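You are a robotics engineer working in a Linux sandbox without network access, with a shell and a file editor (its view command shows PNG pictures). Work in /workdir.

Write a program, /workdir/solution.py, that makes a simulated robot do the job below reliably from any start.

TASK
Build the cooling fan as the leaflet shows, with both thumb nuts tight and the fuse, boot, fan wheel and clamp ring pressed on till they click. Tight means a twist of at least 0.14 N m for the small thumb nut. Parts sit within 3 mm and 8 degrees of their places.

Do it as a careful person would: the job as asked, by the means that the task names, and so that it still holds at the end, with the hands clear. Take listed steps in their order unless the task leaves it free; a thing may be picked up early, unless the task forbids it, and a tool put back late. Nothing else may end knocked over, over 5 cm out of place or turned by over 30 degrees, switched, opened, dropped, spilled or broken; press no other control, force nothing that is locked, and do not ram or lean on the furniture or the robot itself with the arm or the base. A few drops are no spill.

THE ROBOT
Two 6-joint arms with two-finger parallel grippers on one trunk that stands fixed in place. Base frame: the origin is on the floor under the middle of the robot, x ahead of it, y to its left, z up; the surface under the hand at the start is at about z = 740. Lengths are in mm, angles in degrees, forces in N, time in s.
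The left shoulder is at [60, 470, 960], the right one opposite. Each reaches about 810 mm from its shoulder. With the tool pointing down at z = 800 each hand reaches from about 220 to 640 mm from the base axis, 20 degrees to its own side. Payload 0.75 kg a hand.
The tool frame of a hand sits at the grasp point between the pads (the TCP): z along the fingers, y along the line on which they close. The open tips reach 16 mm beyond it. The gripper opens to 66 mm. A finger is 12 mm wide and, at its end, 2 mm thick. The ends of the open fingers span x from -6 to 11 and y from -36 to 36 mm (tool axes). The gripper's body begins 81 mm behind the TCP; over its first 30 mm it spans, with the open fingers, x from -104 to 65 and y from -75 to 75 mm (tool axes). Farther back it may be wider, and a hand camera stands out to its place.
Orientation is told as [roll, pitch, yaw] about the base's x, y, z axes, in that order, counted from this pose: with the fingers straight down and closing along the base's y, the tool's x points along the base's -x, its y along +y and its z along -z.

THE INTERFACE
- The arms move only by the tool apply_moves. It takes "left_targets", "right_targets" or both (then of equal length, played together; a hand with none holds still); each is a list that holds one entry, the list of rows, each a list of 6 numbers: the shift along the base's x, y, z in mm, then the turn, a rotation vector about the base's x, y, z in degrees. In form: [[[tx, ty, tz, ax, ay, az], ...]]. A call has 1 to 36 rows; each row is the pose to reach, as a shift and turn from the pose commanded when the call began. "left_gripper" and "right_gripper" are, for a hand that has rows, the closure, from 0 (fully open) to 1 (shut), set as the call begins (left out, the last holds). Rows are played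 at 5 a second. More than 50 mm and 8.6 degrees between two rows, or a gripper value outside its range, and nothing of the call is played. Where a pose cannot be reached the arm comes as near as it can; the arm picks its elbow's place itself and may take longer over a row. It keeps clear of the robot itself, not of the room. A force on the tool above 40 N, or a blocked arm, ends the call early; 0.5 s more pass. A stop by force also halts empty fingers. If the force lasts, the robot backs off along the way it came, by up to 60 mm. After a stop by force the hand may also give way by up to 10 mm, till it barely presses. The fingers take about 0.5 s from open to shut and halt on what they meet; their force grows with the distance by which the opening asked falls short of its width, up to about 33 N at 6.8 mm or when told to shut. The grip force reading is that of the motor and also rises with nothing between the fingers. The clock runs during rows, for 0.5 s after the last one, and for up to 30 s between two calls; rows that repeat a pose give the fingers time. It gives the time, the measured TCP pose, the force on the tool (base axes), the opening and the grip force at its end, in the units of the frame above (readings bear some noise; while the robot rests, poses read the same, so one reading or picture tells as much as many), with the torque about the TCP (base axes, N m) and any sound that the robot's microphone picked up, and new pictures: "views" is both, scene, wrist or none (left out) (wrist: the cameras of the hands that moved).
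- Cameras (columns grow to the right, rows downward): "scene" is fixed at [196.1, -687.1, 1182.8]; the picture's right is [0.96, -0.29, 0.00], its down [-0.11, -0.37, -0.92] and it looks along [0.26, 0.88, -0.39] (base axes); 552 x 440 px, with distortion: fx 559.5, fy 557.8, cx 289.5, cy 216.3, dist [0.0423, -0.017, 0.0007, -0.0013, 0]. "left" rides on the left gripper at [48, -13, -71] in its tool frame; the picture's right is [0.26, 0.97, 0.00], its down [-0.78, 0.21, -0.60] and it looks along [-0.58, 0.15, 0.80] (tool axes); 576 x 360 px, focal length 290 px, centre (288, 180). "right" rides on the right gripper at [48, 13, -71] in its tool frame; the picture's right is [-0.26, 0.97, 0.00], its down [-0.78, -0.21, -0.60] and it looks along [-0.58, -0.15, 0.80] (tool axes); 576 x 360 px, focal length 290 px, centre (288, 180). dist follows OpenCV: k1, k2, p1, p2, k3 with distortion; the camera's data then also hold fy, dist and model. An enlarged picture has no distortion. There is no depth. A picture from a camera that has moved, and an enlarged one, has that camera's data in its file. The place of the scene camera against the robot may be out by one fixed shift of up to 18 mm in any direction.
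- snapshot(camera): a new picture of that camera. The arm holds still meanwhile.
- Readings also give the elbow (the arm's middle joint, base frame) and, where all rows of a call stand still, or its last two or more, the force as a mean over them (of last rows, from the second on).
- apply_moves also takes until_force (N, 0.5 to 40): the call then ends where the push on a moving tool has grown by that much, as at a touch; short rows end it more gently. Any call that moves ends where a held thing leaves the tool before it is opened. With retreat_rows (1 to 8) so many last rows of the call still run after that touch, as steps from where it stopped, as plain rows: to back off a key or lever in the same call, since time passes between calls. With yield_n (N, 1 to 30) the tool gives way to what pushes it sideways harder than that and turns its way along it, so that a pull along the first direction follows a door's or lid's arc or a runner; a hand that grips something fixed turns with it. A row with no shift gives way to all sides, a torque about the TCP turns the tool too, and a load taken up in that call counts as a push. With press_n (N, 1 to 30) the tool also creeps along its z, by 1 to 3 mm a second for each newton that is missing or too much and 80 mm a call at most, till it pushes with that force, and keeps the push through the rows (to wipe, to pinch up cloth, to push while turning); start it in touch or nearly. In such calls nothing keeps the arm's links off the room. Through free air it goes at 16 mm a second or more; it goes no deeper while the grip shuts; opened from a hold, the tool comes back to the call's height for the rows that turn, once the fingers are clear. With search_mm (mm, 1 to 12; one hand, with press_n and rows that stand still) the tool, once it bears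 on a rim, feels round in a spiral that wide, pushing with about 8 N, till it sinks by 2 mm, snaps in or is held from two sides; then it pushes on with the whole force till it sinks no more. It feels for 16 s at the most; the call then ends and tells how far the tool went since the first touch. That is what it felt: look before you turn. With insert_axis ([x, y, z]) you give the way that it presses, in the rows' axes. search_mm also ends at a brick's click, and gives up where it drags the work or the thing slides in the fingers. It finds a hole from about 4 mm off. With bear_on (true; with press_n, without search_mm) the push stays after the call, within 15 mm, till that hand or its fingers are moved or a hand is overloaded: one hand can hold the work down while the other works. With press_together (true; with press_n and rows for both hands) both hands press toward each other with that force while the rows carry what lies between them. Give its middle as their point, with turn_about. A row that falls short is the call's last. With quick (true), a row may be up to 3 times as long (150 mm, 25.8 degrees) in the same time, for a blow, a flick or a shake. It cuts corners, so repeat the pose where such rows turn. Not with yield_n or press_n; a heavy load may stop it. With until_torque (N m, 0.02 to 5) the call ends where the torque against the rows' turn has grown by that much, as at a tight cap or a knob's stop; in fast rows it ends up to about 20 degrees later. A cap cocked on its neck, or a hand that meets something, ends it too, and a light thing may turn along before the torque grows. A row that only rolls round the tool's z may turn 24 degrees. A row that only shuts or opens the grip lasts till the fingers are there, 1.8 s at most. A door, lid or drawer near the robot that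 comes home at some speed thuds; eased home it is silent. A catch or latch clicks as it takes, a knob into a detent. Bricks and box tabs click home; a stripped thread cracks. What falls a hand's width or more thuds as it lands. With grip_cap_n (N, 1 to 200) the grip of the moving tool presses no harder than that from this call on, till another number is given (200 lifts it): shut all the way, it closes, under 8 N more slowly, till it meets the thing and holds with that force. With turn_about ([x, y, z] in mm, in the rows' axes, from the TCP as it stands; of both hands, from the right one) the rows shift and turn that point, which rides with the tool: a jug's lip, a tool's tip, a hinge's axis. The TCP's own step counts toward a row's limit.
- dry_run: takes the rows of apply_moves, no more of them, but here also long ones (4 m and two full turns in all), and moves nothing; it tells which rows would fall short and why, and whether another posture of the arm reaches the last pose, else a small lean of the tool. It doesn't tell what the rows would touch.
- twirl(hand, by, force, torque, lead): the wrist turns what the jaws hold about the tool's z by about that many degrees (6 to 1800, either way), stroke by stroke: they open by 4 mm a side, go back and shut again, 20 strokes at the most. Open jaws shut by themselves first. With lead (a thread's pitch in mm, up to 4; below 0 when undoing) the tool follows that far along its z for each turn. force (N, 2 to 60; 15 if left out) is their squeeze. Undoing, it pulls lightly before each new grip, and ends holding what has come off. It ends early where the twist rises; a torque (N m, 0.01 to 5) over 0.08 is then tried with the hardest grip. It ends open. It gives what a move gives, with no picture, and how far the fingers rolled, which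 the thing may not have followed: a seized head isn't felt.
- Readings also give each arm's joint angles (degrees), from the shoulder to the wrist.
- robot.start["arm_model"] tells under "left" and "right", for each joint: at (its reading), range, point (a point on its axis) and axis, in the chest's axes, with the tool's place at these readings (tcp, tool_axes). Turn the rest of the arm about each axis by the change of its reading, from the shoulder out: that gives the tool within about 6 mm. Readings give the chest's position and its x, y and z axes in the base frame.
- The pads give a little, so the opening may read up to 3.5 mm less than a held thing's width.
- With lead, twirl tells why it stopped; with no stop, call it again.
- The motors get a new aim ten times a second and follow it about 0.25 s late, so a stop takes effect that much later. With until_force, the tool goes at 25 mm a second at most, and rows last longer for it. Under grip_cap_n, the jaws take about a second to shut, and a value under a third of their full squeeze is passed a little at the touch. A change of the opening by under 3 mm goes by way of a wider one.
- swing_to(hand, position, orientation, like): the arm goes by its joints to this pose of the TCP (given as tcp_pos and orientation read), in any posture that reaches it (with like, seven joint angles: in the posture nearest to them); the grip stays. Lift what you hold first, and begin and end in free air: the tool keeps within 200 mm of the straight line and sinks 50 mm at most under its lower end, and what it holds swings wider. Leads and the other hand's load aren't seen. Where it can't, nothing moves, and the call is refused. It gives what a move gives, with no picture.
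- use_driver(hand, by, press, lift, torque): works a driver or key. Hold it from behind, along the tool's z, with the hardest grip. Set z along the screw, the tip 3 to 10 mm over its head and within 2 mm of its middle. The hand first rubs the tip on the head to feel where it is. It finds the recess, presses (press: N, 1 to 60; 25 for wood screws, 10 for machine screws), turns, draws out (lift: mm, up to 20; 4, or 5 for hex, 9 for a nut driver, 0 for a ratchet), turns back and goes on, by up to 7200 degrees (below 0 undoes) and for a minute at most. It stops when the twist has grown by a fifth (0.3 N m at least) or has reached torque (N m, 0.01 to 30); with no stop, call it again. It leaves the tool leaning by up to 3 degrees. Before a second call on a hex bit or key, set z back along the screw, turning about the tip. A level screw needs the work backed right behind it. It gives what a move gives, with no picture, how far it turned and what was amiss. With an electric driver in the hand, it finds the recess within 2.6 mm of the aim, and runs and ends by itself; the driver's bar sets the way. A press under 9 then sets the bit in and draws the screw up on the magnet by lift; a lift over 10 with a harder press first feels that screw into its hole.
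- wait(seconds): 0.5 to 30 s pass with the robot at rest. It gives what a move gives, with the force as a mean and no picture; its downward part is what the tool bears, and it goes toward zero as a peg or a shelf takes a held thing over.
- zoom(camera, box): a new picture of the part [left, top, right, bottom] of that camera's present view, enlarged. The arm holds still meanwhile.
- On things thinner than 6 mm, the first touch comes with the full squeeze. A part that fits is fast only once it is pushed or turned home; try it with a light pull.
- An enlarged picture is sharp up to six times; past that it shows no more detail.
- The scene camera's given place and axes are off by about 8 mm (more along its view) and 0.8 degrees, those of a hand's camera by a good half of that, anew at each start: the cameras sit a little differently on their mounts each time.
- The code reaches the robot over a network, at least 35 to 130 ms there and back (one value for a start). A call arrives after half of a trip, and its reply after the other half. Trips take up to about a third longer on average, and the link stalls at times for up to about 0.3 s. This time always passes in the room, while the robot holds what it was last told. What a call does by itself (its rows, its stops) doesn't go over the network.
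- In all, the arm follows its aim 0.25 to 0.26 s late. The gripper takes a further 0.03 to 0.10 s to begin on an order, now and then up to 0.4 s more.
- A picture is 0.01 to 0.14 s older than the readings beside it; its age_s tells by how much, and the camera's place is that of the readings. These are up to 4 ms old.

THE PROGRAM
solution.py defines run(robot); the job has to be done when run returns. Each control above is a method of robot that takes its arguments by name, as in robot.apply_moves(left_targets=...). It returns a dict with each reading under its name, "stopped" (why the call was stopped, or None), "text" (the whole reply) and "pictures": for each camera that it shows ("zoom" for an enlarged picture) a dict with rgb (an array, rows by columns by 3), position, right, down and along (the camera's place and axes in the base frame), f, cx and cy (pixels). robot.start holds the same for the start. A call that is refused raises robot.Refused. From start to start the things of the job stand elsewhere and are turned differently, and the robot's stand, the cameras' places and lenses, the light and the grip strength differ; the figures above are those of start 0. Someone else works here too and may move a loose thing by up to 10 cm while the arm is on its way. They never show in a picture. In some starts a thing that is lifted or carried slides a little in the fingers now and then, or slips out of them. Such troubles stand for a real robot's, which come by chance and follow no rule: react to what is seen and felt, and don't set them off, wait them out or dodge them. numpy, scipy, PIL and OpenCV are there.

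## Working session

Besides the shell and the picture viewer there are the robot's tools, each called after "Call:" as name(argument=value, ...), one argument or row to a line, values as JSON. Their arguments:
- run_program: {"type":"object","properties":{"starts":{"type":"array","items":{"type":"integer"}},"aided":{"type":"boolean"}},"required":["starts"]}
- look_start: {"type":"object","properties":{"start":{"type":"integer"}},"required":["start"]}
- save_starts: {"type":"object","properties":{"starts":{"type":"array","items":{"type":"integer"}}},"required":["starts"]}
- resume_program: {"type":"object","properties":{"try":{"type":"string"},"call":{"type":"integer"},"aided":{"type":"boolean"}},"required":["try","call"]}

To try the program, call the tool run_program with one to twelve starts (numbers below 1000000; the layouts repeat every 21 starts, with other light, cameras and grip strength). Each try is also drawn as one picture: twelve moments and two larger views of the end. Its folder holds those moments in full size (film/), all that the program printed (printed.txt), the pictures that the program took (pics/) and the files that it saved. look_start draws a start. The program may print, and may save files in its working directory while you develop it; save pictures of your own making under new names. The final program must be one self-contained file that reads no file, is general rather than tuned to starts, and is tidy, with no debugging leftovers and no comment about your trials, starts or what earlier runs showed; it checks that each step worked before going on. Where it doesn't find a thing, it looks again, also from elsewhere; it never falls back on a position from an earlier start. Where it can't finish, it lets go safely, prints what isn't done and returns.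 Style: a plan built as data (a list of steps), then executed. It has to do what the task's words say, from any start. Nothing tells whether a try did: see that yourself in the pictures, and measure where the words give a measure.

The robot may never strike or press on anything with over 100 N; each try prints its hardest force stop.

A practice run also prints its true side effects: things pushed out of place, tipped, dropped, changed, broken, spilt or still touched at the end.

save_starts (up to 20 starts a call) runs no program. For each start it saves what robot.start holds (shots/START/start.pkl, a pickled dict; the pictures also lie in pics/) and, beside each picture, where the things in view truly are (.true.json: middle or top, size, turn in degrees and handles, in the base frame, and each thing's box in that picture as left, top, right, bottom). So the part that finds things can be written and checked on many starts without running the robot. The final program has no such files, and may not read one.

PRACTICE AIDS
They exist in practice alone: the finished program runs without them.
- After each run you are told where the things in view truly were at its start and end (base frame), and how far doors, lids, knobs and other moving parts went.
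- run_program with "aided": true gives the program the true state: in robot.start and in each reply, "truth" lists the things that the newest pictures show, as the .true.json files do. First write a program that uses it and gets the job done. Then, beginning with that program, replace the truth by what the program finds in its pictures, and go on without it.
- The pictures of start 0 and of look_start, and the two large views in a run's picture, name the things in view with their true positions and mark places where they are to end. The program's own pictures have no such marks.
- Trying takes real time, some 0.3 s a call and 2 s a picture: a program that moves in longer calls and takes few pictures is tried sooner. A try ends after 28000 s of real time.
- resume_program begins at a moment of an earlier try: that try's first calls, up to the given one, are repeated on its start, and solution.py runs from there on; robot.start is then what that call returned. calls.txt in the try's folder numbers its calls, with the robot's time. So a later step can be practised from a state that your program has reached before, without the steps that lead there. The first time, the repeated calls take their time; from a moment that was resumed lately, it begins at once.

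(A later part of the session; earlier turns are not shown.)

```bash
cd /workdir; cat src/10_geom.py src/20_shape.py src/30_parts.py
```

```text
import contextlib
import copy
import functools
import itertools
from dataclasses import dataclass, field, replace

import cv2
import numpy as np
from scipy.linalg import block_diag
from scipy.spatial import ConvexHull, cKDTree
from scipy.spatial.transform import Rotation

# ---------------------------------------------------------------------------
# Poses: 4 x 4 matrices, in mm and degrees
# ---------------------------------------------------------------------------

UP = np.array([0.0, 0.0, 1.0])


def unit(v):
    v = np.asarray(v, float)
    return v / (np.linalg.norm(v, axis=-1, keepdims=True) + 1e-12)


def norm(v):
    return float(np.linalg.norm(v))


def wrap(angle, period=360.0):
    return (angle + period / 2) % period - period / 2


def heading(v):
    return float(np.degrees(np.arctan2(v[1], v[0])))


def angle_between(a, b):
    return float(np.degrees(np.arccos(np.clip(unit(a) @ unit(b), -1, 1))))


def shift(x, y=None, z=None):
    pose = np.eye(4)
    pose[:3, 3] = x if y is None else (x, y, z)
    return pose


def turn(x, y=None, z=None):
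    """The pose that turns by a rotation vector."""
    pose = np.eye(4)
    pose[:3, :3] = cv2.Rodrigues(np.radians(np.array(x if y is None else (x, y, z), float)))[0]
    return pose


def rotvec(pose):
    return Rotation.from_matrix(pose[:3, :3]).as_rotvec(degrees=True)


def inv(pose):
    out = np.eye(4)
    out[:3, :3] = pose[:3, :3].T
    out[:3, 3] = -pose[:3, 3] @ pose[:3, :3]
    return out


def apply(pose, points):
    return np.asarray(points, float) @ pose[:3, :3].T + pose[:3, 3]


def placed(pose, position):
    out = pose.copy()
    out[:3, 3] = position
    return out


def nudged(pose, step):
    """The pose shifted by step[:3] and turned about its own origin by step[3:]."""
    return placed(turn(step[3:]) @ pose, pose[:3, 3] + step[:3])


def difference(goal, pose):
    """The step that nudges pose into goal."""
    return np.r_[goal[:3, 3] - pose[:3, 3], rotvec(goal @ inv(pose))]


def swing(a, b):
    """The smallest turn that takes direction a to direction b."""
    axis = np.cross(a, b)
    return turn(unit(axis if norm(axis) > 1e-9 else np.cross(a, [0.6, 0.8, 0.0])) * angle_between(a, b))


def upright(pose, z):
    return shift(*pose[:2, 3], z) @ turn(0, 0, heading(pose[:3, 0]))


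def tilt_of(pose):
    return angle_between(pose[:3, 2], UP)


# ---------------------------------------------------------------------------
# Solid models, built from upright tubes and convex blocks
# ---------------------------------------------------------------------------

@dataclass
class Piece:
    """An edge row is: point, tangent, the two face normals, rounding, length."""
    edges: np.ndarray
    skin: np.ndarray = field(default_factory=lambda: np.zeros((0, 6)))
    colour: str = ""
    tube: tuple = None
    planes: np.ndarray = None
    slack: float = 0.15
    corners: np.ndarray = field(default_factory=lambda: np.zeros((0, 3)))

    def slid(self, pose):
        """The piece after a shift and a turn that keep it upright."""
        turning, edges = pose[:3, :3].T, self.edges
        return replace(self, edges=np.c_[apply(pose, edges[:, :3]), edges[:, 3:12] @ np.kron(np.eye(3), turning), edges[:, 12:]],
                       skin=np.c_[apply(pose, self.skin[:, :3]), self.skin[:, 3:] @ turning],
                       tube=self.tube and (*apply(pose, (*self.tube[:2], 0))[:2], *self.tube[2:]),
                       planes=None if self.planes is None else self.planes @ inv(pose))


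def edge_rows(points, tangents, first, second, rounding, length):
    rows = np.zeros((len(points), 14))
    rows[:, :3], rows[:, 3:6], rows[:, 6:9], rows[:, 9:12] = points, tangents, first, second
    rows[:, 12], rows[:, 13] = rounding, length
    return rows


def spread(a, b, step):
    """Evenly spaced points between a and b, and their spacing."""
    a, b = np.asarray(a, float), np.asarray(b, float)
    count = max(1, int(norm(b - a) / step + 0.37))
    return a + np.multiply.outer((np.arange(count) + 0.5) / count, b - a), norm(b - a) / count


def line(a, b, first=(0, 0, 0), second=(0, 0, 0), rounding=0.0, step=1.0):
    """A straight edge; without face normals it shows from every side."""
    points, length = spread(a, b, step)
    tangent = unit(np.subtract(b, a))
    if np.cross(first, second) @ tangent < 0:
        tangent = -tangent
    return edge_rows(points, tangent, first, second, rounding, length)


def spokes(radius, step):
    count = max(10, int(2 * np.pi * radius / step))
    angles = np.arange(count) * 2 * np.pi / count
    return np.c_[np.cos(angles), np.sin(angles), np.zeros(count)]


def circle(at, radius, z, first, second, rounding, step):
    """A round edge; the face normals are given as (outward, upward)."""
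    out = spokes(radius + rounding, step)
    first, second = (unit(out * n[0] + UP * n[1]) for n in (first, second))
    return edge_rows(out * radius + (*at, z), unit(np.cross(first, second)), first, second,
                     rounding, 2 * np.pi * (radius + rounding) / len(out))


def tube(radius, low, high, colour, at=(0, 0), bore=0.0, mouth=(0, 0), rounding=(0, 0), step=1.0):
    """An upright cylinder; mouth is the bore's chamfer, at the foot and at the top."""
    ends = (*at, low + rounding[0]), (*at, high - rounding[1])
    edges = [line(*ends, rounding=radius, step=step), line(*ends[::-1], rounding=radius, step=step)]
    out = spokes(radius, 3 * step)
    skin = [np.c_[out * radius + (*at, z), out] for z in spread(low, high, 3 * step)[0]]
    for z, side, chamfer, corner in zip((low, high), (-1, 1), mouth, rounding):
        edges.append(circle(at, radius - corner, z - side * corner, (1, 0), (0, side), corner, step))
        if bore:
            edges.append(circle(at, bore + chamfer, z, (-0.01, side), (0, side), 0, step))
        for r in spread(bore + chamfer, radius, 3 * step)[0]:
            out = spokes(r, 3 * step)
            skin.append(np.c_[out * r + (*at, z), out * 0 + UP * side])
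    return Piece(np.vstack(edges), np.vstack(skin), colour, tube=(*at, radius, bore, low, high),
                 slack=0.15 + 0.3 * max(rounding))


def block(xs, ys, zs, colour, rounding=0.0, step=1.0):
    spans, axes = np.sort(np.array([xs, ys, zs], float)), np.eye(3)
    core = spans + (rounding, -rounding)
    edges, skin, planes = [], [], []
    for i, j, k in ((0, 1, 2), (1, 2, 0), (2, 0, 1)):
        for a, b in itertools.product((0, 1), repeat=2):
            foot = axes[j] * core[j, a] + axes[k] * core[k, b]
            edges.append(line(foot + axes[i] * core[i, 0], foot + axes[i] * core[i, 1],
                              axes[j] * (2 * a - 1), axes[k] * (2 * b - 1), rounding, step))
        face = np.array([axes[j] * u + axes[k] * v for u in spread(*spans[j], 3 * step)[0]
                         for v in spread(*spans[k], 3 * step)[0]])
        for a in (0, 1):
            normal = axes[i] * (2 * a - 1)
            planes.append([*normal, -spans[i, a] * (2 * a - 1)])
            skin.append(np.c_[face + axes[i] * spans[i, a], face * 0 + normal])
    return Piece(np.vstack(edges), np.vstack(skin), colour, planes=np.array(planes), slack=0.15 + 0.3 * rounding)


def hull(corners, slack=0.15):
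    """A convex solid that only hides and blocks things."""
    planes = ConvexHull(np.array(corners, float)).equations
    distinct = np.unique(planes.round(3), axis=0, return_index=True)[1]
    return Piece(np.zeros((0, 14)), planes=planes[distinct], slack=slack, corners=np.array(corners, float))


class Shape:
    def __init__(self, *pieces):
        self.pieces = pieces
        self.tubes = np.array([(*p.tube, p.slack) for p in pieces if p.tube]).reshape(-1, 7)
        self.hulls = [p for p in pieces if p.planes is not None]
        self.edges = np.vstack([p.edges for p in pieces])
        skin = np.vstack([p.skin for p in pieces])
        outside = self.distance(skin[:, :3] + 0.3 * skin[:, 3:]) > 0
        self.skin = skin[outside]
        self.colours = np.concatenate([[p.colour] * len(p.skin) for p in pieces])[outside]
        rims = self.edges[:, :3] + unit(self.edges[:, 6:9] + self.edges[:, 9:12]) * self.edges[:, 12:13]
        self.cloud = np.vstack([self.skin[:, :3], rims[::2], *[p.corners for p in pieces]])
        self.middle = (self.cloud.min(0) + self.cloud.max(0)) / 2
        self.radius = np.linalg.norm(self.cloud - self.middle, axis=1).max()

    def distance(self, points):
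        """Roughly how far points lie outside the solid."""
        best = np.full(points.shape[:-1], 1e3)
        for x, y, radius, bore, low, high, _ in self.tubes:
            r, z = np.hypot(points[..., 0] - x, points[..., 1] - y), points[..., 2]
            wall = np.maximum(r - radius, bore - r) if bore else r - radius
            best = np.minimum(best, np.maximum(wall, np.maximum(low - z, z - high)))
        for piece in self.hulls:
            sides = piece.planes[:, :3] @ points.reshape(-1, 3).T + piece.planes[:, 3:]
            best = np.minimum(best, sides.max(0).reshape(best.shape))
        return best

    def hides(self, points, eye):
        """Which points the solid hides from the eye."""
        rays = eye - points + 1e-7
        hidden = np.zeros(len(points), bool)
        if len(self.tubes):
            x, y, radius, bore, low, high, slack = self.tubes.T[:, :, None]
            px, py = points[:, 0] - x, points[:, 1] - y
            a, b, c = rays[:, 0] ** 2 + rays[:, 1] ** 2, px * rays[:, 0] + py * rays[:, 1], px * px + py * py
            root = np.sqrt(np.maximum(b * b - a * (c - (radius - slack) ** 2), 0))
            foot, top = (low + slack - points[:, 2]) / rays[:, 2], (high - slack - points[:, 2]) / rays[:, 2]
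            enter = np.maximum(np.maximum((-b - root) / a, np.minimum(foot, top)), 0)
            leave = np.minimum(np.minimum((-b + root) / a, np.maximum(foot, top)), 1)
            widest = np.maximum(c + enter * (2 * b + a * enter), c + leave * (2 * b + a * leave))
            hidden |= ((enter < leave) & (widest > bore ** 2)).any(0)
        for piece in self.hulls:
            rate = piece.planes[:, :3] @ rays.T + 1e-9
            cross = -(piece.planes[:, :3] @ points.T + piece.planes[:, 3:] + piece.slack) / rate
            enter = np.where(rate < 0, cross, 0).max(0, initial=0)
            hidden |= enter < np.where(rate > 0, cross, 1).min(0, initial=1)
        return hidden

    def outline(self, eye, stride=1):
        """The edges as seen from the eye: points, tangents, lengths, which are contours, which show."""
        edges = self.edges[::stride]
        view = unit(eye - edges[:, :3])
        tangents, first, second = edges[:, 3:6], edges[:, 6:9], edges[:, 9:12]
        front = ((first * view).sum(1) > 0) | ~first.any(1)
        back = (second * view).sum(1) > 0
        contour = front != back
        sideways = unit(np.cross(tangents, view)) * np.where(front, 1, -1)[:, None]
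        points = edges[:, :3] + np.where(contour[:, None], sideways, unit(first + second)) * edges[:, 12:13]
        shows = front | back
        shows[shows] = ~self.hides(points[shows], eye)
        return points, tangents, edges[:, 13] * stride, contour, shows


# ---------------------------------------------------------------------------
# The kit. Its frame has the origin under the middle of the fan's base, on the board
# ---------------------------------------------------------------------------

SIDES = (1, -1)
TABLE = -12.0
AXIS_X, STUD_Y, STUD_TOP = -12.0, 32.0, 85.0
BOARD_X, BOARD_Y = (-147.0, 134.0), (-280.5, 280.5)
ROTOR_HOLDER = (68.5, 122.5)


def marking(at, radius, z):
    """A ring that is drawn on a level face."""
    return Piece(circle(at, radius, z, (-0.01, 1), (0, 1), 0, 1.0))


def base():
    studs = [(AXIS_X, side * STUD_Y) for side in SIDES]
    return Shape(
        block((-65, 65), (-75, 75), (2, 14), "slate", 0.3, step=3),
        block((-42.2, 50.2), (-55.1, 55.1), (12, 18), "cream", step=3),
        block((20, 34), (-11.8, 11.8), (17, 32), "cream", step=2),
        *[tube(2.25, 18, 70, "steel", at, step=1.5) for at in studs],
        *[tube(2.5, 70, STUD_TOP, "steel", at, rounding=(0, 0.8)) for at in studs],
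        *[tube(3.5, 12, 15.5, "steel", (56 * a, 66 * b), step=2) for a in SIDES for b in SIDES])


def board():
    mat = [(x, y, -0.3) for x, y in ((-144.5, -278.2), (132, -278.2), (132, 278.2), (-144.5, 278.2))]
    return Shape(
        block(BOARD_X, BOARD_Y, (TABLE - 0.5, -0.3), "green", 1.5, step=6),
        Piece(np.vstack([line(mat[i - 1], mat[i], step=6) for i in range(4)])),
        *[block((16.5, 87.5), (y - 4, y + 4), (0, 9), "wood", step=2) for y in (186, 236)],
        tube(7.7, 0, 10, "wood", ROTOR_HOLDER, bore=2.8, step=1.5),
        tube(2.4, 0, 12, "wood", (59, -201), step=1.5))


BASE, BOARD = base(), board()


def bracket(colour, legs, bar, boss, cone):
    return Shape(
        *[tube(7.5, 0, legs, colour, (0, side * STUD_Y), bore=2.8, rounding=(0.5, 0.5)) for side in SIDES],
        *[block((-6, 6), (6 * side, 28 * side), bar, colour, 0.8) for side in SIDES],
        tube(9.4, *boss, colour, bore=2.7, mouth=(0, cone), rounding=(0.5, 0.5)))


def stator():
    pieces = [block((-20, 20), (-40, 40), (0, 16), "iron", step=1.5), marking((0, 0), 15.7, 16),
              block((24, 51), (-17, 17), (-6.5, 22.5), "copper", 3, step=1.5),
              block((29, 47), (-18, 18), (22, 24), "cream", step=1.5)]
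    for side in SIDES:
        pieces += [block((19, 46), (18 * side, 29 * side), (0, 16), "iron", step=1.5),
                   block((21, 54), (17.3 * side, 19 * side), (-8, 24), "cream", step=1.5),
                   block((37.6, 38.4), (8.6 * side, 13.4 * side), (24, 31), "brass"),
                   marking((0, side * STUD_Y), 3, 16)]
    return Shape(*pieces)


def blade_points(blade, outward, across):
    """Points on a blade of the fan wheel; outward and across run from 0 to 1."""
    outward, across = (grid.ravel() for grid in np.meshgrid(outward, across))
    angle = np.radians(72 * blade + (4.2 * outward - 34) * (1 - across) + (16.6 + 14 * outward) * across)
    radius = 10 + 42 * outward
    return np.c_[radius * np.cos(angle), radius * np.sin(angle), 11 + 11.7 * across]


def wheel():
    pieces = [tube(10, 0, 32.1, "cream", rounding=(0, 0.4)), tube(6.05, 31, 41, "cream", rounding=(0, 0.8))]
    steps = np.linspace(0, 1, 17)
    for blade in range(5):
        rims = blade_points(blade, steps, 0), blade_points(blade, steps, 1), blade_points(blade, 1, steps)
        face = blade_points(blade, steps[1::2], steps[1::2])
        pieces.append(Piece(np.vstack([line(a, b, step=9) for rim in rims for a, b in zip(rim, rim[1:])]),
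                            np.c_[face, face * 0 + UP], "cream"))
        pieces += [hull(blade_points(blade, span, (0, 0.5, 1)), slack=0.25) for span in ((0, 0.4), (0.4, 1))]
    return Shape(*pieces)


def sleeve(radius, height, colour, bore, mouth):
    return Shape(tube(radius, 0, height, colour, bore=bore, mouth=(mouth, mouth), rounding=(0.6, 0.6), step=0.6))


def cap(colour):
    slot = [(1.2 * x, 2.8 * y, 0) for x, y in ((-1, -1), (1, -1), (1, 1), (-1, 1))]
    return Shape(block((-5.5, 5.5), (-5.5, 5.5), (0, 17), colour, 1, step=0.6),
                 Piece(np.vstack([line(slot[i - 1], slot[i], -UP, (0.01, 0.01, -1), step=0.6) for i in range(4)])))


@dataclass
class Pinch:
    """A place where the fingers can take a part, coming from one of some azimuths."""
    point: tuple
    width: float
    azimuths: tuple = (0,)
    cost: float = 0.0
    depth: float = 0.0


@dataclass(eq=False)
class Kind:
    """A kind of part. It looks the same in so many spins about its axis, and can lie at these tilts."""
    name: str
    shape: Shape
    spins: int
    tilts: tuple
    pinches: list
    reversible: bool = False

    def flips(self):
        return [np.eye(4), shift(2 * self.shape.middle[2] * UP) @ turn(0, 180, 0)][:1 + self.reversible]

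    def twins(self):
        return np.array([flip @ turn(0, 0, 360 * k / self.spins) for flip in self.flips for k in range(self.spins)])

    def twin(self, pose, like):
        """Of the poses in which the part looks the same, the one that is turned most like another."""
        pose = min((pose @ flip for flip in self.flips), key=lambda twin: angle_between(twin[:3, 2], like[:3, 2]))
        between = pose[:3, :3].T @ like[:3, :3]
        spin = heading((between[0, 0] + between[1, 1], between[1, 0] - between[0, 1]))
        return pose @ turn(0, 0, spin if self.spins == ROUND else spin - wrap(spin, 360 / self.spins))

    def lying(self, spot, yaw, tilt):
        """The pose of the part as it rests with its middle over a spot."""
        pose = turn(0, 0, yaw) @ turn(0, tilt, 0) @ shift(-self.shape.middle)
        return shift(*spot[:2], ground(np.array(spot)) - apply(pose, self.shape.cloud)[:, 2].min()) @ pose

    def grounded(self, pose, bench):
        """What the bench under a loose part tells of its pose."""
        cloud = apply(pose, self.shape.cloud)
        ups = [(turn(0, tilt, 0) @ twin)[2, :3] for tilt in self.tilts for twin in self.twins]
        up = min((pose[:3, :3] @ up for up in ups), key=lambda up: -up[2])
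        floor = ground(cloud)
        level = np.ptp(floor) == 0 and bench.distance(np.c_[cloud[:, :2], floor + 4]).min() > 0
        if level and angle_between(up, UP) < 6 and (self.spins != ROUND or abs(pose[2, 2]) > 0.9):
            middle = shift(apply(pose, self.shape.middle))
            pose = middle @ swing(up, UP) @ inv(middle) @ pose
            return Fit(shift(0, 0, floor[0] - apply(pose, self.shape.cloud)[:, 2].min()) @ pose,
                       information=sureness((99, 99, 0.8), (0.1, 0.1, 99)))
        height = min(cloud[:, 2].min() - TABLE, bench.distance(cloud).min())
        return Fit(shift(0, 0, -height) @ pose, information=sureness((99, 99, 0.8 if level else 1.5), 99))


def ground(points, margin=0.0):
    """The height of the board or the table under some points."""
    x, y = points[..., 0], points[..., 1]
    return np.where((x > BOARD_X[0] - margin) & (x < BOARD_X[1] + margin) & (abs(y) < BOARD_Y[1] + margin), 0.0, TABLE)


def boss_pinches(height):
    return [Pinch((0, 0, height), 18.8, {90 - skew, 90 + skew}, skew / 15) for skew in (0, 10, 20)]


ROUND = 24
CAP_PINCHES = [Pinch((0, 0, 11.5), 11, (0, 90)), Pinch((0, 0, 11.5), 14.8, (45, 135), 2.0)]
GROMMET = Kind("grommet", sleeve(8, 10, "black", 2.8, 1.0), ROUND, (0, 90), [Pinch((0, 0, 6.5), 16)], True)
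COLLAR = Kind("collar", sleeve(6.4, 8, "white", 2.8, 1.0), ROUND, (0, 90), [Pinch((0, 0, 5.7), 12.8)], True)
RING = Kind("clamp ring", sleeve(9.8, 9, "black", 5.9, 1.0), ROUND, (0, 90), [Pinch((0, 0, 6.2), 19.6)], True)
SILVER = Kind("silver bracket", bracket("steel", 12, (0, 8), (0, 10.5), 3.1), 2, (0, 90, 180), boss_pinches(6.7))
GOLD = Kind("gold bracket", bracket("gold", 18, (10, 18), (10, 21), 0), 2, (0, 90, 180), boss_pinches(16))
FUSE = Kind("fuse", cap("red"), 2, (0, 90, 180), CAP_PINCHES)
BOOT = Kind("boot", cap("blue"), 2, (0, 90, 180), CAP_PINCHES)
WHEEL = Kind("fan wheel", wheel(), 5, (0,), [Pinch((0, 0, 28.5), 20, range(0, 72, 12)),
                                             Pinch((0, 0, 37.5), 12, range(0, 72, 12), 1.5)])
STATOR = Kind("stator", stator(), 1, (-11,), [Pinch((26, 0, 21.3), 38, (0, 180))])
ROTOR = Kind("rotor", Shape(tube(15, 10.4, 26.8, "iron", rounding=(0.8, 0.8)), marking((0, 0), 8.9, 26.8),
                            tube(2.4, 0, 82, "steel", rounding=(0.6, 0.6))),
             ROUND, (0, 90), [Pinch((0, 0, 40), 4.8, depth=2), Pinch((0, 0, 70), 4.8, depth=2)])
NUT = Kind("thumb nut", Shape(tube(11, 9, 19.1, "brass", bore=2.8, rounding=(1.5, 1.5), step=0.8), marking((0, 0), 10.1, 19.1),
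                              tube(6.5, 0, 10, "brass", bore=2.9, mouth=(1.2, 0), rounding=(0.5, 0), step=0.8)),
           ROUND, (0, 64, 90, 180), [Pinch((0, 0, 14.8), 22)])
KIT = {GROMMET: 2, SILVER: 1, STATOR: 1, ROTOR: 1, COLLAR: 1, GOLD: 1, NUT: 2, FUSE: 1, BOOT: 1, WHEEL: 1, RING: 1}
```

```bash
cd /workdir; cat src/35_hand.py src/40_vision.py
```

```text
# ---------------------------------------------------------------------------
# The robot's hand, in the tool frame, and the arm's kinematics
# ---------------------------------------------------------------------------

FULL_WIDTH = 66.0
FINGERTIP = np.array([3.5, 0.0, 15.8])
PADS = shift(3.5, 0.0, 13.0)
INNER_SLOPE = 0.1
TOOL_DOWN = turn(0, 180, 0)


def finger_section(width, side, back):
    """The four corners of a finger, so many mm behind its tip."""
    xs = -1.5 - 0.36 * back, 8.55 + 0.195 * back
    ys = width / 2 + INNER_SLOPE * back, width / 2 + min(1.4 + 0.453 * back, 21 + INNER_SLOPE * back)
    return np.array([(xs[i], side * ys[j], FINGERTIP[2] - back) for i, j in ((0, 0), (1, 0), (1, 1), (0, 1))])


def finger(width, side):
    tip, middle, root = (finger_section(width, side, back) for back in (0, 42, 55))
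    faces = [unit(np.cross(middle[i] - tip[i], middle[(i + 1) % 4] - tip[i])) * side for i in range(4)]
    window = np.array([2.3, side * (width / 2 + INNER_SLOPE * 17.7), FINGERTIP[2] - 17.7])
    edges = [line(tip[i], middle[i], faces[i - 1], faces[i]) for i in range(4)]
    edges += [line(tip[i], tip[i + 1], faces[i], UP) for i in (0, 2)]
    edges += [line(window, window + 24 * np.array([slope, side * INNER_SLOPE, -1]), faces[0], faces[0] + (0.01, 0, 0))
              for slope in (-0.36, 0.195)]
    return replace(hull([*tip, *root], slack=0.2), edges=np.vstack(edges))


def knuckle(width, side):
    profile = (-20, -39), (19, -39), (27, -46), (30, -52), (29, -61), (24, -81), (-18, -81), (-26, -58)
    return hull([(x, y, z) for x, z in profile for y in finger_section(width, side, FINGERTIP[2] - z)[1:3, 1]])


def box_hull(xs, ys, zs):
    return hull(list(itertools.product(xs, ys, zs)))


@functools.lru_cache(maxsize=256)
def fingers(width):
    return Shape(*[make(width, side) for make in (finger, knuckle) for side in SIDES])


@functools.lru_cache(maxsize=256)
def hand_shape(width, side):
    return Shape(
        *fingers(width).pieces,
        box_hull((-16, 22), (-76, 76), (-112, -78)),
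        box_hull((20, 66), (-24 * side, -2 * side), (-94, -65)),
        box_hull((-105, -25), (-24, 24), (-150, -98)),
        box_hull((-34, 34), (-36, 36), (-230, -90)))


# Balls (x, y, z, radius) that enclose the hand.
HAND_BALLS = np.array([(3, 28, -2, 25), (3, -28, -2, 25), (2, 35, -45, 38), (2, -35, -45, 38), (3, 48, -95, 40),
                       (3, -48, -95, 40), (45, 0, -80, 36), (-68, 0, -124, 50), (0, 0, -140, 52), (0, 0, -200, 55)], float)

UPPER_ARM, ELBOW_OFFSET, FOREARM, HAND_LENGTH = 305.85, 11.227, 300.0, 199.65


def forward(joints):
    """The tool's pose as seen from the shoulder."""
    waist, shoulder, elbow, roll, pitch, twist = joints
    return (turn(0, 0, waist) @ turn(0, shoulder + ELBOW_OFFSET, 0) @ shift(0, 0, UPPER_ARM)
            @ turn(0, elbow - ELBOW_OFFSET, 0) @ shift(0, 0, FOREARM)
            @ turn(0, 0, roll) @ turn(0, pitch, 0) @ turn(0, 0, twist) @ shift(0, 0, HAND_LENGTH))


def inverse(poses):
    """The joint angles for tool poses seen from the shoulder; the elbow comes out straight where they are too far."""
    x, y, z = np.moveaxis(poses[..., :3, 3] - HAND_LENGTH * poses[..., :3, 2], -1, 0)
    bend = np.arccos(np.clip((x * x + y * y + z * z - UPPER_ARM ** 2 - FOREARM ** 2) / (2 * UPPER_ARM * FOREARM), -1, 1))
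    waist = np.arctan2(y, x)
    lean = np.arctan2(np.hypot(x, y), z) - np.arctan2(FOREARM * np.sin(bend), UPPER_ARM + FOREARM * np.cos(bend))
    forearm = Rotation.from_euler("ZY", np.stack([waist, lean + bend], -1)).as_matrix()
    wrist = np.swapaxes(forearm, -1, -2) @ poses[..., :3, :3]
    angles = [waist, lean, bend, np.arctan2(wrist[..., 1, 2], wrist[..., 0, 2]),
              np.arccos(np.clip(wrist[..., 2, 2], -1, 1)), np.arctan2(wrist[..., 2, 1], -wrist[..., 2, 0])]
    return np.degrees(np.stack(angles, -1)) + (0, -ELBOW_OFFSET, ELBOW_OFFSET, 0, 0, 0)


def joint_rates(joints, point):
    """How a pose that rides with the tool shifts and turns, per degree of each joint."""
    here = forward(joints) @ point
    return np.array([difference(forward(joints + step) @ point, here) for step in 0.01 * np.eye(6)]).T / 0.01


# ---------------------------------------------------------------------------
# Fitting the models to the edges in pictures
# ---------------------------------------------------------------------------

BLACK_LEVEL = 45.0


class Picture:
    """A picture, with the pose of its camera and the solids that may hide things in it."""

    def __init__(self, raw, camera, screens=()):
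        self.rgb = np.ascontiguousarray(raw["rgb"], np.uint8)
        self.focal = float(raw["f"])
        self.centre = np.array([raw["cx"], raw["cy"]], float) - 0.5
        self.size = np.array(self.rgb.shape[1::-1])
        self.camera = camera
        self.screens = list(screens)
        self.smooth = cv2.GaussianBlur(self.rgb.astype(np.float32), (0, 0), 0.8)
        self.fields = {}

    @property
    def eye(self):
        return self.camera[:3, 3]

    def project(self, points):
        local = apply(inv(self.camera), points)
        return local[..., :2] / np.maximum(local[..., 2:], 1e-3) * self.focal + self.centre

    def scale(self, point):
        """Pixels per mm at a point."""
        return self.focal / max((point - self.eye) @ self.camera[:3, 2], 20.0)

    def rays(self, pixels):
        flat = (np.asarray(pixels, float) - self.centre) / self.focal
        return flat @ self.camera[:3, :2].T + self.camera[:3, 2]

    def on_level(self, pixels, z):
        rays = self.rays(pixels)
        return self.eye + rays * (z - self.eye[2]) / np.minimum(rays[..., 2:], -1e-3)

    def holds(self, pixels, margin=3):
        return ((pixels > margin) & (pixels < self.size - 1 - margin)).all(-1)

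    def shows(self, points, screens=()):
        """Which points are in the picture and behind no screen."""
        shows = self.holds(self.project(points))
        for shape, pose in [*self.screens, *screens]:
            back = inv(pose)
            shows[shows] = ~shape.hides(apply(back, points[shows]), apply(back, self.eye))
        return shows

    def colours(self, points):
        pixels = np.clip(self.project(points).round().astype(int), 0, self.size - 1)
        return self.rgb[pixels[:, 1], pixels[:, 0]].astype(float)

    def edge_field(self, shrink):
        """Edge strength times the doubled and fourfold edge direction, in a shrunk copy."""
        if shrink not in self.fields:
            small = cv2.resize(self.smooth, None, fx=1 / shrink, fy=1 / shrink, interpolation=cv2.INTER_AREA)
            small = 100 * np.log(small + BLACK_LEVEL)
            small = small - 0.7 * cv2.GaussianBlur(small, (0, 0), 2.5)
            gx, gy = (cv2.Scharr(small, cv2.CV_32F, *order) / 32 for order in ((1, 0), (0, 1)))
            cos, sin = (gx * gx - gy * gy).sum(2), (2 * gx * gy).sum(2)
            power = np.hypot(cos, sin) + 1e-6
            strength = power / (power + max(1.5, 8 * np.percentile(power[::3, ::3], 40)))
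            cos, sin = cos / power, sin / power
            layers = np.dstack([cos, sin, 0.6 * (cos * cos - sin * sin), 1.2 * cos * sin]) * strength[..., None]
            self.fields[shrink] = cv2.GaussianBlur(layers.astype(np.float32), (0, 0), 0.9)
        return self.fields[shrink]


@dataclass
class Trace:
    """The visible edge points of a model in one picture."""
    index: np.ndarray
    points: np.ndarray
    pixels: np.ndarray
    normals: np.ndarray
    spans: np.ndarray
    contour: np.ndarray
    share: float


def trace(shape, pose, picture, screens=(), stride=1, screened=True):
    points, tangents, lengths, contour, shows = shape.outline(apply(inv(pose), picture.eye), stride)
    whole = max(lengths[shows].sum(), 1e-6)
    if screened:
        shows[shows] = picture.shows(apply(pose, points[shows]), screens)
    points, steps = points[shows], tangents[shows] * lengths[shows, None]
    pixels = picture.project(apply(pose, points))
    along = (picture.project(apply(pose, points + 0.1 * steps)) - pixels) * 10
    return Trace(np.flatnonzero(shows), points, pixels, unit(along[:, ::-1] * (1, -1)),
                 np.linalg.norm(along, axis=1), contour[shows], lengths[shows].sum() / whole)


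def edges_near(picture, drawn, reach, keep=4):
    """For each traced point, the offsets and strengths of the clearest edges along its normal."""
    offsets = np.arange(-reach - 2, reach + 3, dtype=np.float32)
    along = drawn.normals[:, ::-1] * (1, -1) * np.clip(drawn.spans, 2, 12)[:, None]
    grid = (drawn.pixels[None, :, None] + drawn.normals[None, :, None] * offsets[:, None]
            + along[None, :, None] * np.linspace(-0.4, 0.4, 5)[:, None, None, None]).astype(np.float32)
    strips = cv2.remap(picture.smooth, grid.reshape(-1, len(offsets), 2), None, cv2.INTER_LINEAR,
                       borderMode=cv2.BORDER_REPLICATE).reshape(5, -1, len(offsets), 3)
    profile = strips.mean(0)
    slope = np.linalg.norm(profile[:, 2:] - profile[:, :-2], axis=2) / 2
    before, peak, after = slope[:, :-2], slope[:, 1:-1], slope[:, 2:]
    gain = 100 / (profile[:, 2:-2].mean(2) + BLACK_LEVEL)
    contrast = peak * gain
    skew = gain * np.linalg.norm(strips[4] - strips[0], axis=2)[:, 2:-2] / (0.8 * np.linalg.norm(along, axis=1)[:, None] + 1e-6)
    floor = max(1.6, 3.0 * np.percentile(contrast, 25)) if reach > 5 else 2.0
    strength = np.where((peak >= before) & (peak > after), contrast ** 2 / (contrast ** 2 + floor ** 2 + 3 * skew ** 2), 0)
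    strength *= (contrast / (contrast.max(1, keepdims=True) + 1e-6)) ** 0.3
    where = offsets[2:-2] + np.clip(0.5 * (after - before) / np.maximum(2 * peak - before - after, 1e-6), -1, 1)
    best = np.argsort(-strength, axis=1)[:, :keep]
    return np.take_along_axis(where, best, 1), np.take_along_axis(strength, best, 1)


def pixel_rates(picture, pose, drawn):
    """How far each traced point has moved along its normal, and its rate for a nudge of the pose."""
    points = apply(pose, drawn.points)
    local = apply(inv(picture.camera), points)
    flat = local[:, :2] / local[:, 2:]
    pull = np.c_[drawn.normals, -(drawn.normals * flat).sum(1)] * picture.focal / local[:, 2:] @ picture.camera[:3, :3].T
    moved = ((flat * picture.focal + picture.centre - drawn.pixels) * drawn.normals).sum(1)
    return moved, np.c_[pull, np.radians(np.cross(points - pose[:3, 3], pull))]


def sureness(mm, degrees, axes=None):
    """The information matrix of a pose that is known to within so many mm and degrees."""
    information = np.diag(1 / np.r_[np.ones(3) * mm, np.ones(3) * degrees] ** 2)
    if axes is None:
        return information
    both = np.kron(np.eye(2), axes[:3, :3])
    return both @ information @ both.T


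@dataclass
class Fit:
    """A fitted pose: score is the share of the visible edges that were found, share that of the edges in view."""
    pose: np.ndarray
    score: float = 0.0
    share: float = 0.0
    information: np.ndarray = None
    grown: float = 0.0


def best_fit(fits):
    return max(fits, key=lambda fit: fit.score, default=Fit(np.eye(4)))


def loosened(information, mm, degrees):
    return np.linalg.inv(np.linalg.inv(information) + np.linalg.inv(sureness(mm, degrees)))


def fused(first, second):
    information = first.information + second.information
    step = np.linalg.solve(information, second.information @ difference(second.pose, first.pose))
    return replace(first, pose=nudged(first.pose, step), information=information)


def refine(shape, pose, pictures, prior, slop=2.0, screens=(), anchor=None, stride=1, size_doubt=1e-4):
    """Pull the model onto the edges within about slop mm; prior tells how well anchor is known.

    In each picture the thing may seem larger or smaller than it is, by about the share size_doubt.
    """
    anchor = pose if anchor is None else anchor
    fit, grown = Fit(pose, information=prior), np.zeros(len(pictures))
    for blur in (slop, max(slop / 3, 0.25), 0.12):
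        views = []
        for picture, which in zip(pictures, np.eye(len(pictures))):
            drawn = trace(shape, pose, picture, screens, stride)
            if len(drawn.points) >= 6:
                scale = picture.scale(apply(pose, drawn.points.mean(0)))
                outward = drawn.pixels - picture.project(apply(pose, shape.middle))
                drawn.pixels = drawn.pixels + outward * (grown @ which)
                views.append((picture, drawn, scale, np.outer((outward * drawn.normals).sum(1), which),
                              *edges_near(picture, drawn, int(np.clip(2 * blur * scale, 4, 48)))))
        if not views:
            return Fit(pose, information=prior)
        for ease in (0.8, 0.6, 0.45, 0.33, 0.25):
            information = block_diag(prior, np.eye(len(grown)) / size_doubt ** 2)
            pull = np.r_[prior @ difference(anchor, pose), -grown / size_doubt ** 2]
            found = total = 1e-9
            for picture, drawn, scale, growth, where, strength in views:
                moved, rates = pixel_rates(picture, pose, drawn)
                rates, noise = np.c_[rates, growth], np.hypot(0.6, 0.1 * scale)
                misses = where - (moved + growth @ grown)[:, None]
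                odds = strength ** 2 * np.exp(-0.5 * misses ** 2 / (noise ** 2 + (blur * ease * scale) ** 2))
                worth = np.minimum(drawn.spans / 6, 1) * np.where(drawn.contour, 1, 0.5)
                weights = worth * odds.sum(1) / (odds.sum(1) + 0.15) / noise ** 2
                information += (rates.T * weights) @ rates
                pull += (rates.T * weights) @ ((odds * misses).sum(1) / (odds.sum(1) + 1e-9))
                found += worth @ (strength * np.exp(-0.5 * (misses / np.hypot(1.0, 0.25 * scale)) ** 2)).max(1)
                total += worth.sum()
            step = np.linalg.solve(information, pull)
            pose, grown = nudged(pose, step[:6]), grown + step[6:]
        fit = Fit(pose, found / max(total, 2.0), max(view[1].share for view in views),
                  np.linalg.inv(np.linalg.inv(information)[:6, :6]), grown[np.argmax(abs(grown))])
    return fit


def slide(shape, poses, picture, reach, grain, screens=(), stride=1, screened=True):
    """Slide each pose across the picture by up to reach mm to where its edges match best.

    The match is made at about grain mm a pixel. Gives (match, pose) pairs, the best first.
    """
    results = []
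    scale = picture.scale(poses[0][:3, 3])
    shrink = 2 ** (max(0, round(2 * np.log2(scale * grain))) / 2)
    layers = picture.edge_field(shrink)
    margin = int(reach * scale / shrink) + 2
    for pose in poses:
        drawn = trace(shape, pose, picture, screens, stride, screened)
        near = picture.holds(drawn.pixels, -margin * shrink)
        if near.sum() < 6:
            continue
        cells = ((drawn.pixels[near] + 0.5) / shrink).astype(int)
        low, high = cells.min(0), cells.max(0) + 1
        angle = 2 * np.arctan2(drawn.normals[near, 1], drawn.normals[near, 0])
        worth = (drawn.spans * np.where(drawn.contour, 1, 0.6))[near]
        stamp = np.zeros((*(high - low)[::-1], 4), np.float32)
        np.add.at(stamp, tuple((cells - low).T[::-1]),
                  np.c_[np.cos(angle), np.sin(angle), np.cos(2 * angle), np.sin(2 * angle)] * worth[:, None] / worth.sum())
        window = cv2.warpAffine(layers, np.c_[np.eye(2), margin - low], tuple(map(int, high - low + 2 * margin)),
                                flags=cv2.INTER_NEAREST)
        _, match, _, best = cv2.minMaxLoc(cv2.matchTemplate(window, stamp, cv2.TM_CCORR))
        step = (np.array(best) - margin) * shrink / picture.scale(apply(pose, drawn.points[near].mean(0)))
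        results.append((match, shift(picture.camera[:3, :2] @ step) @ pose))
    return sorted(results, key=lambda result: -result[0])
```

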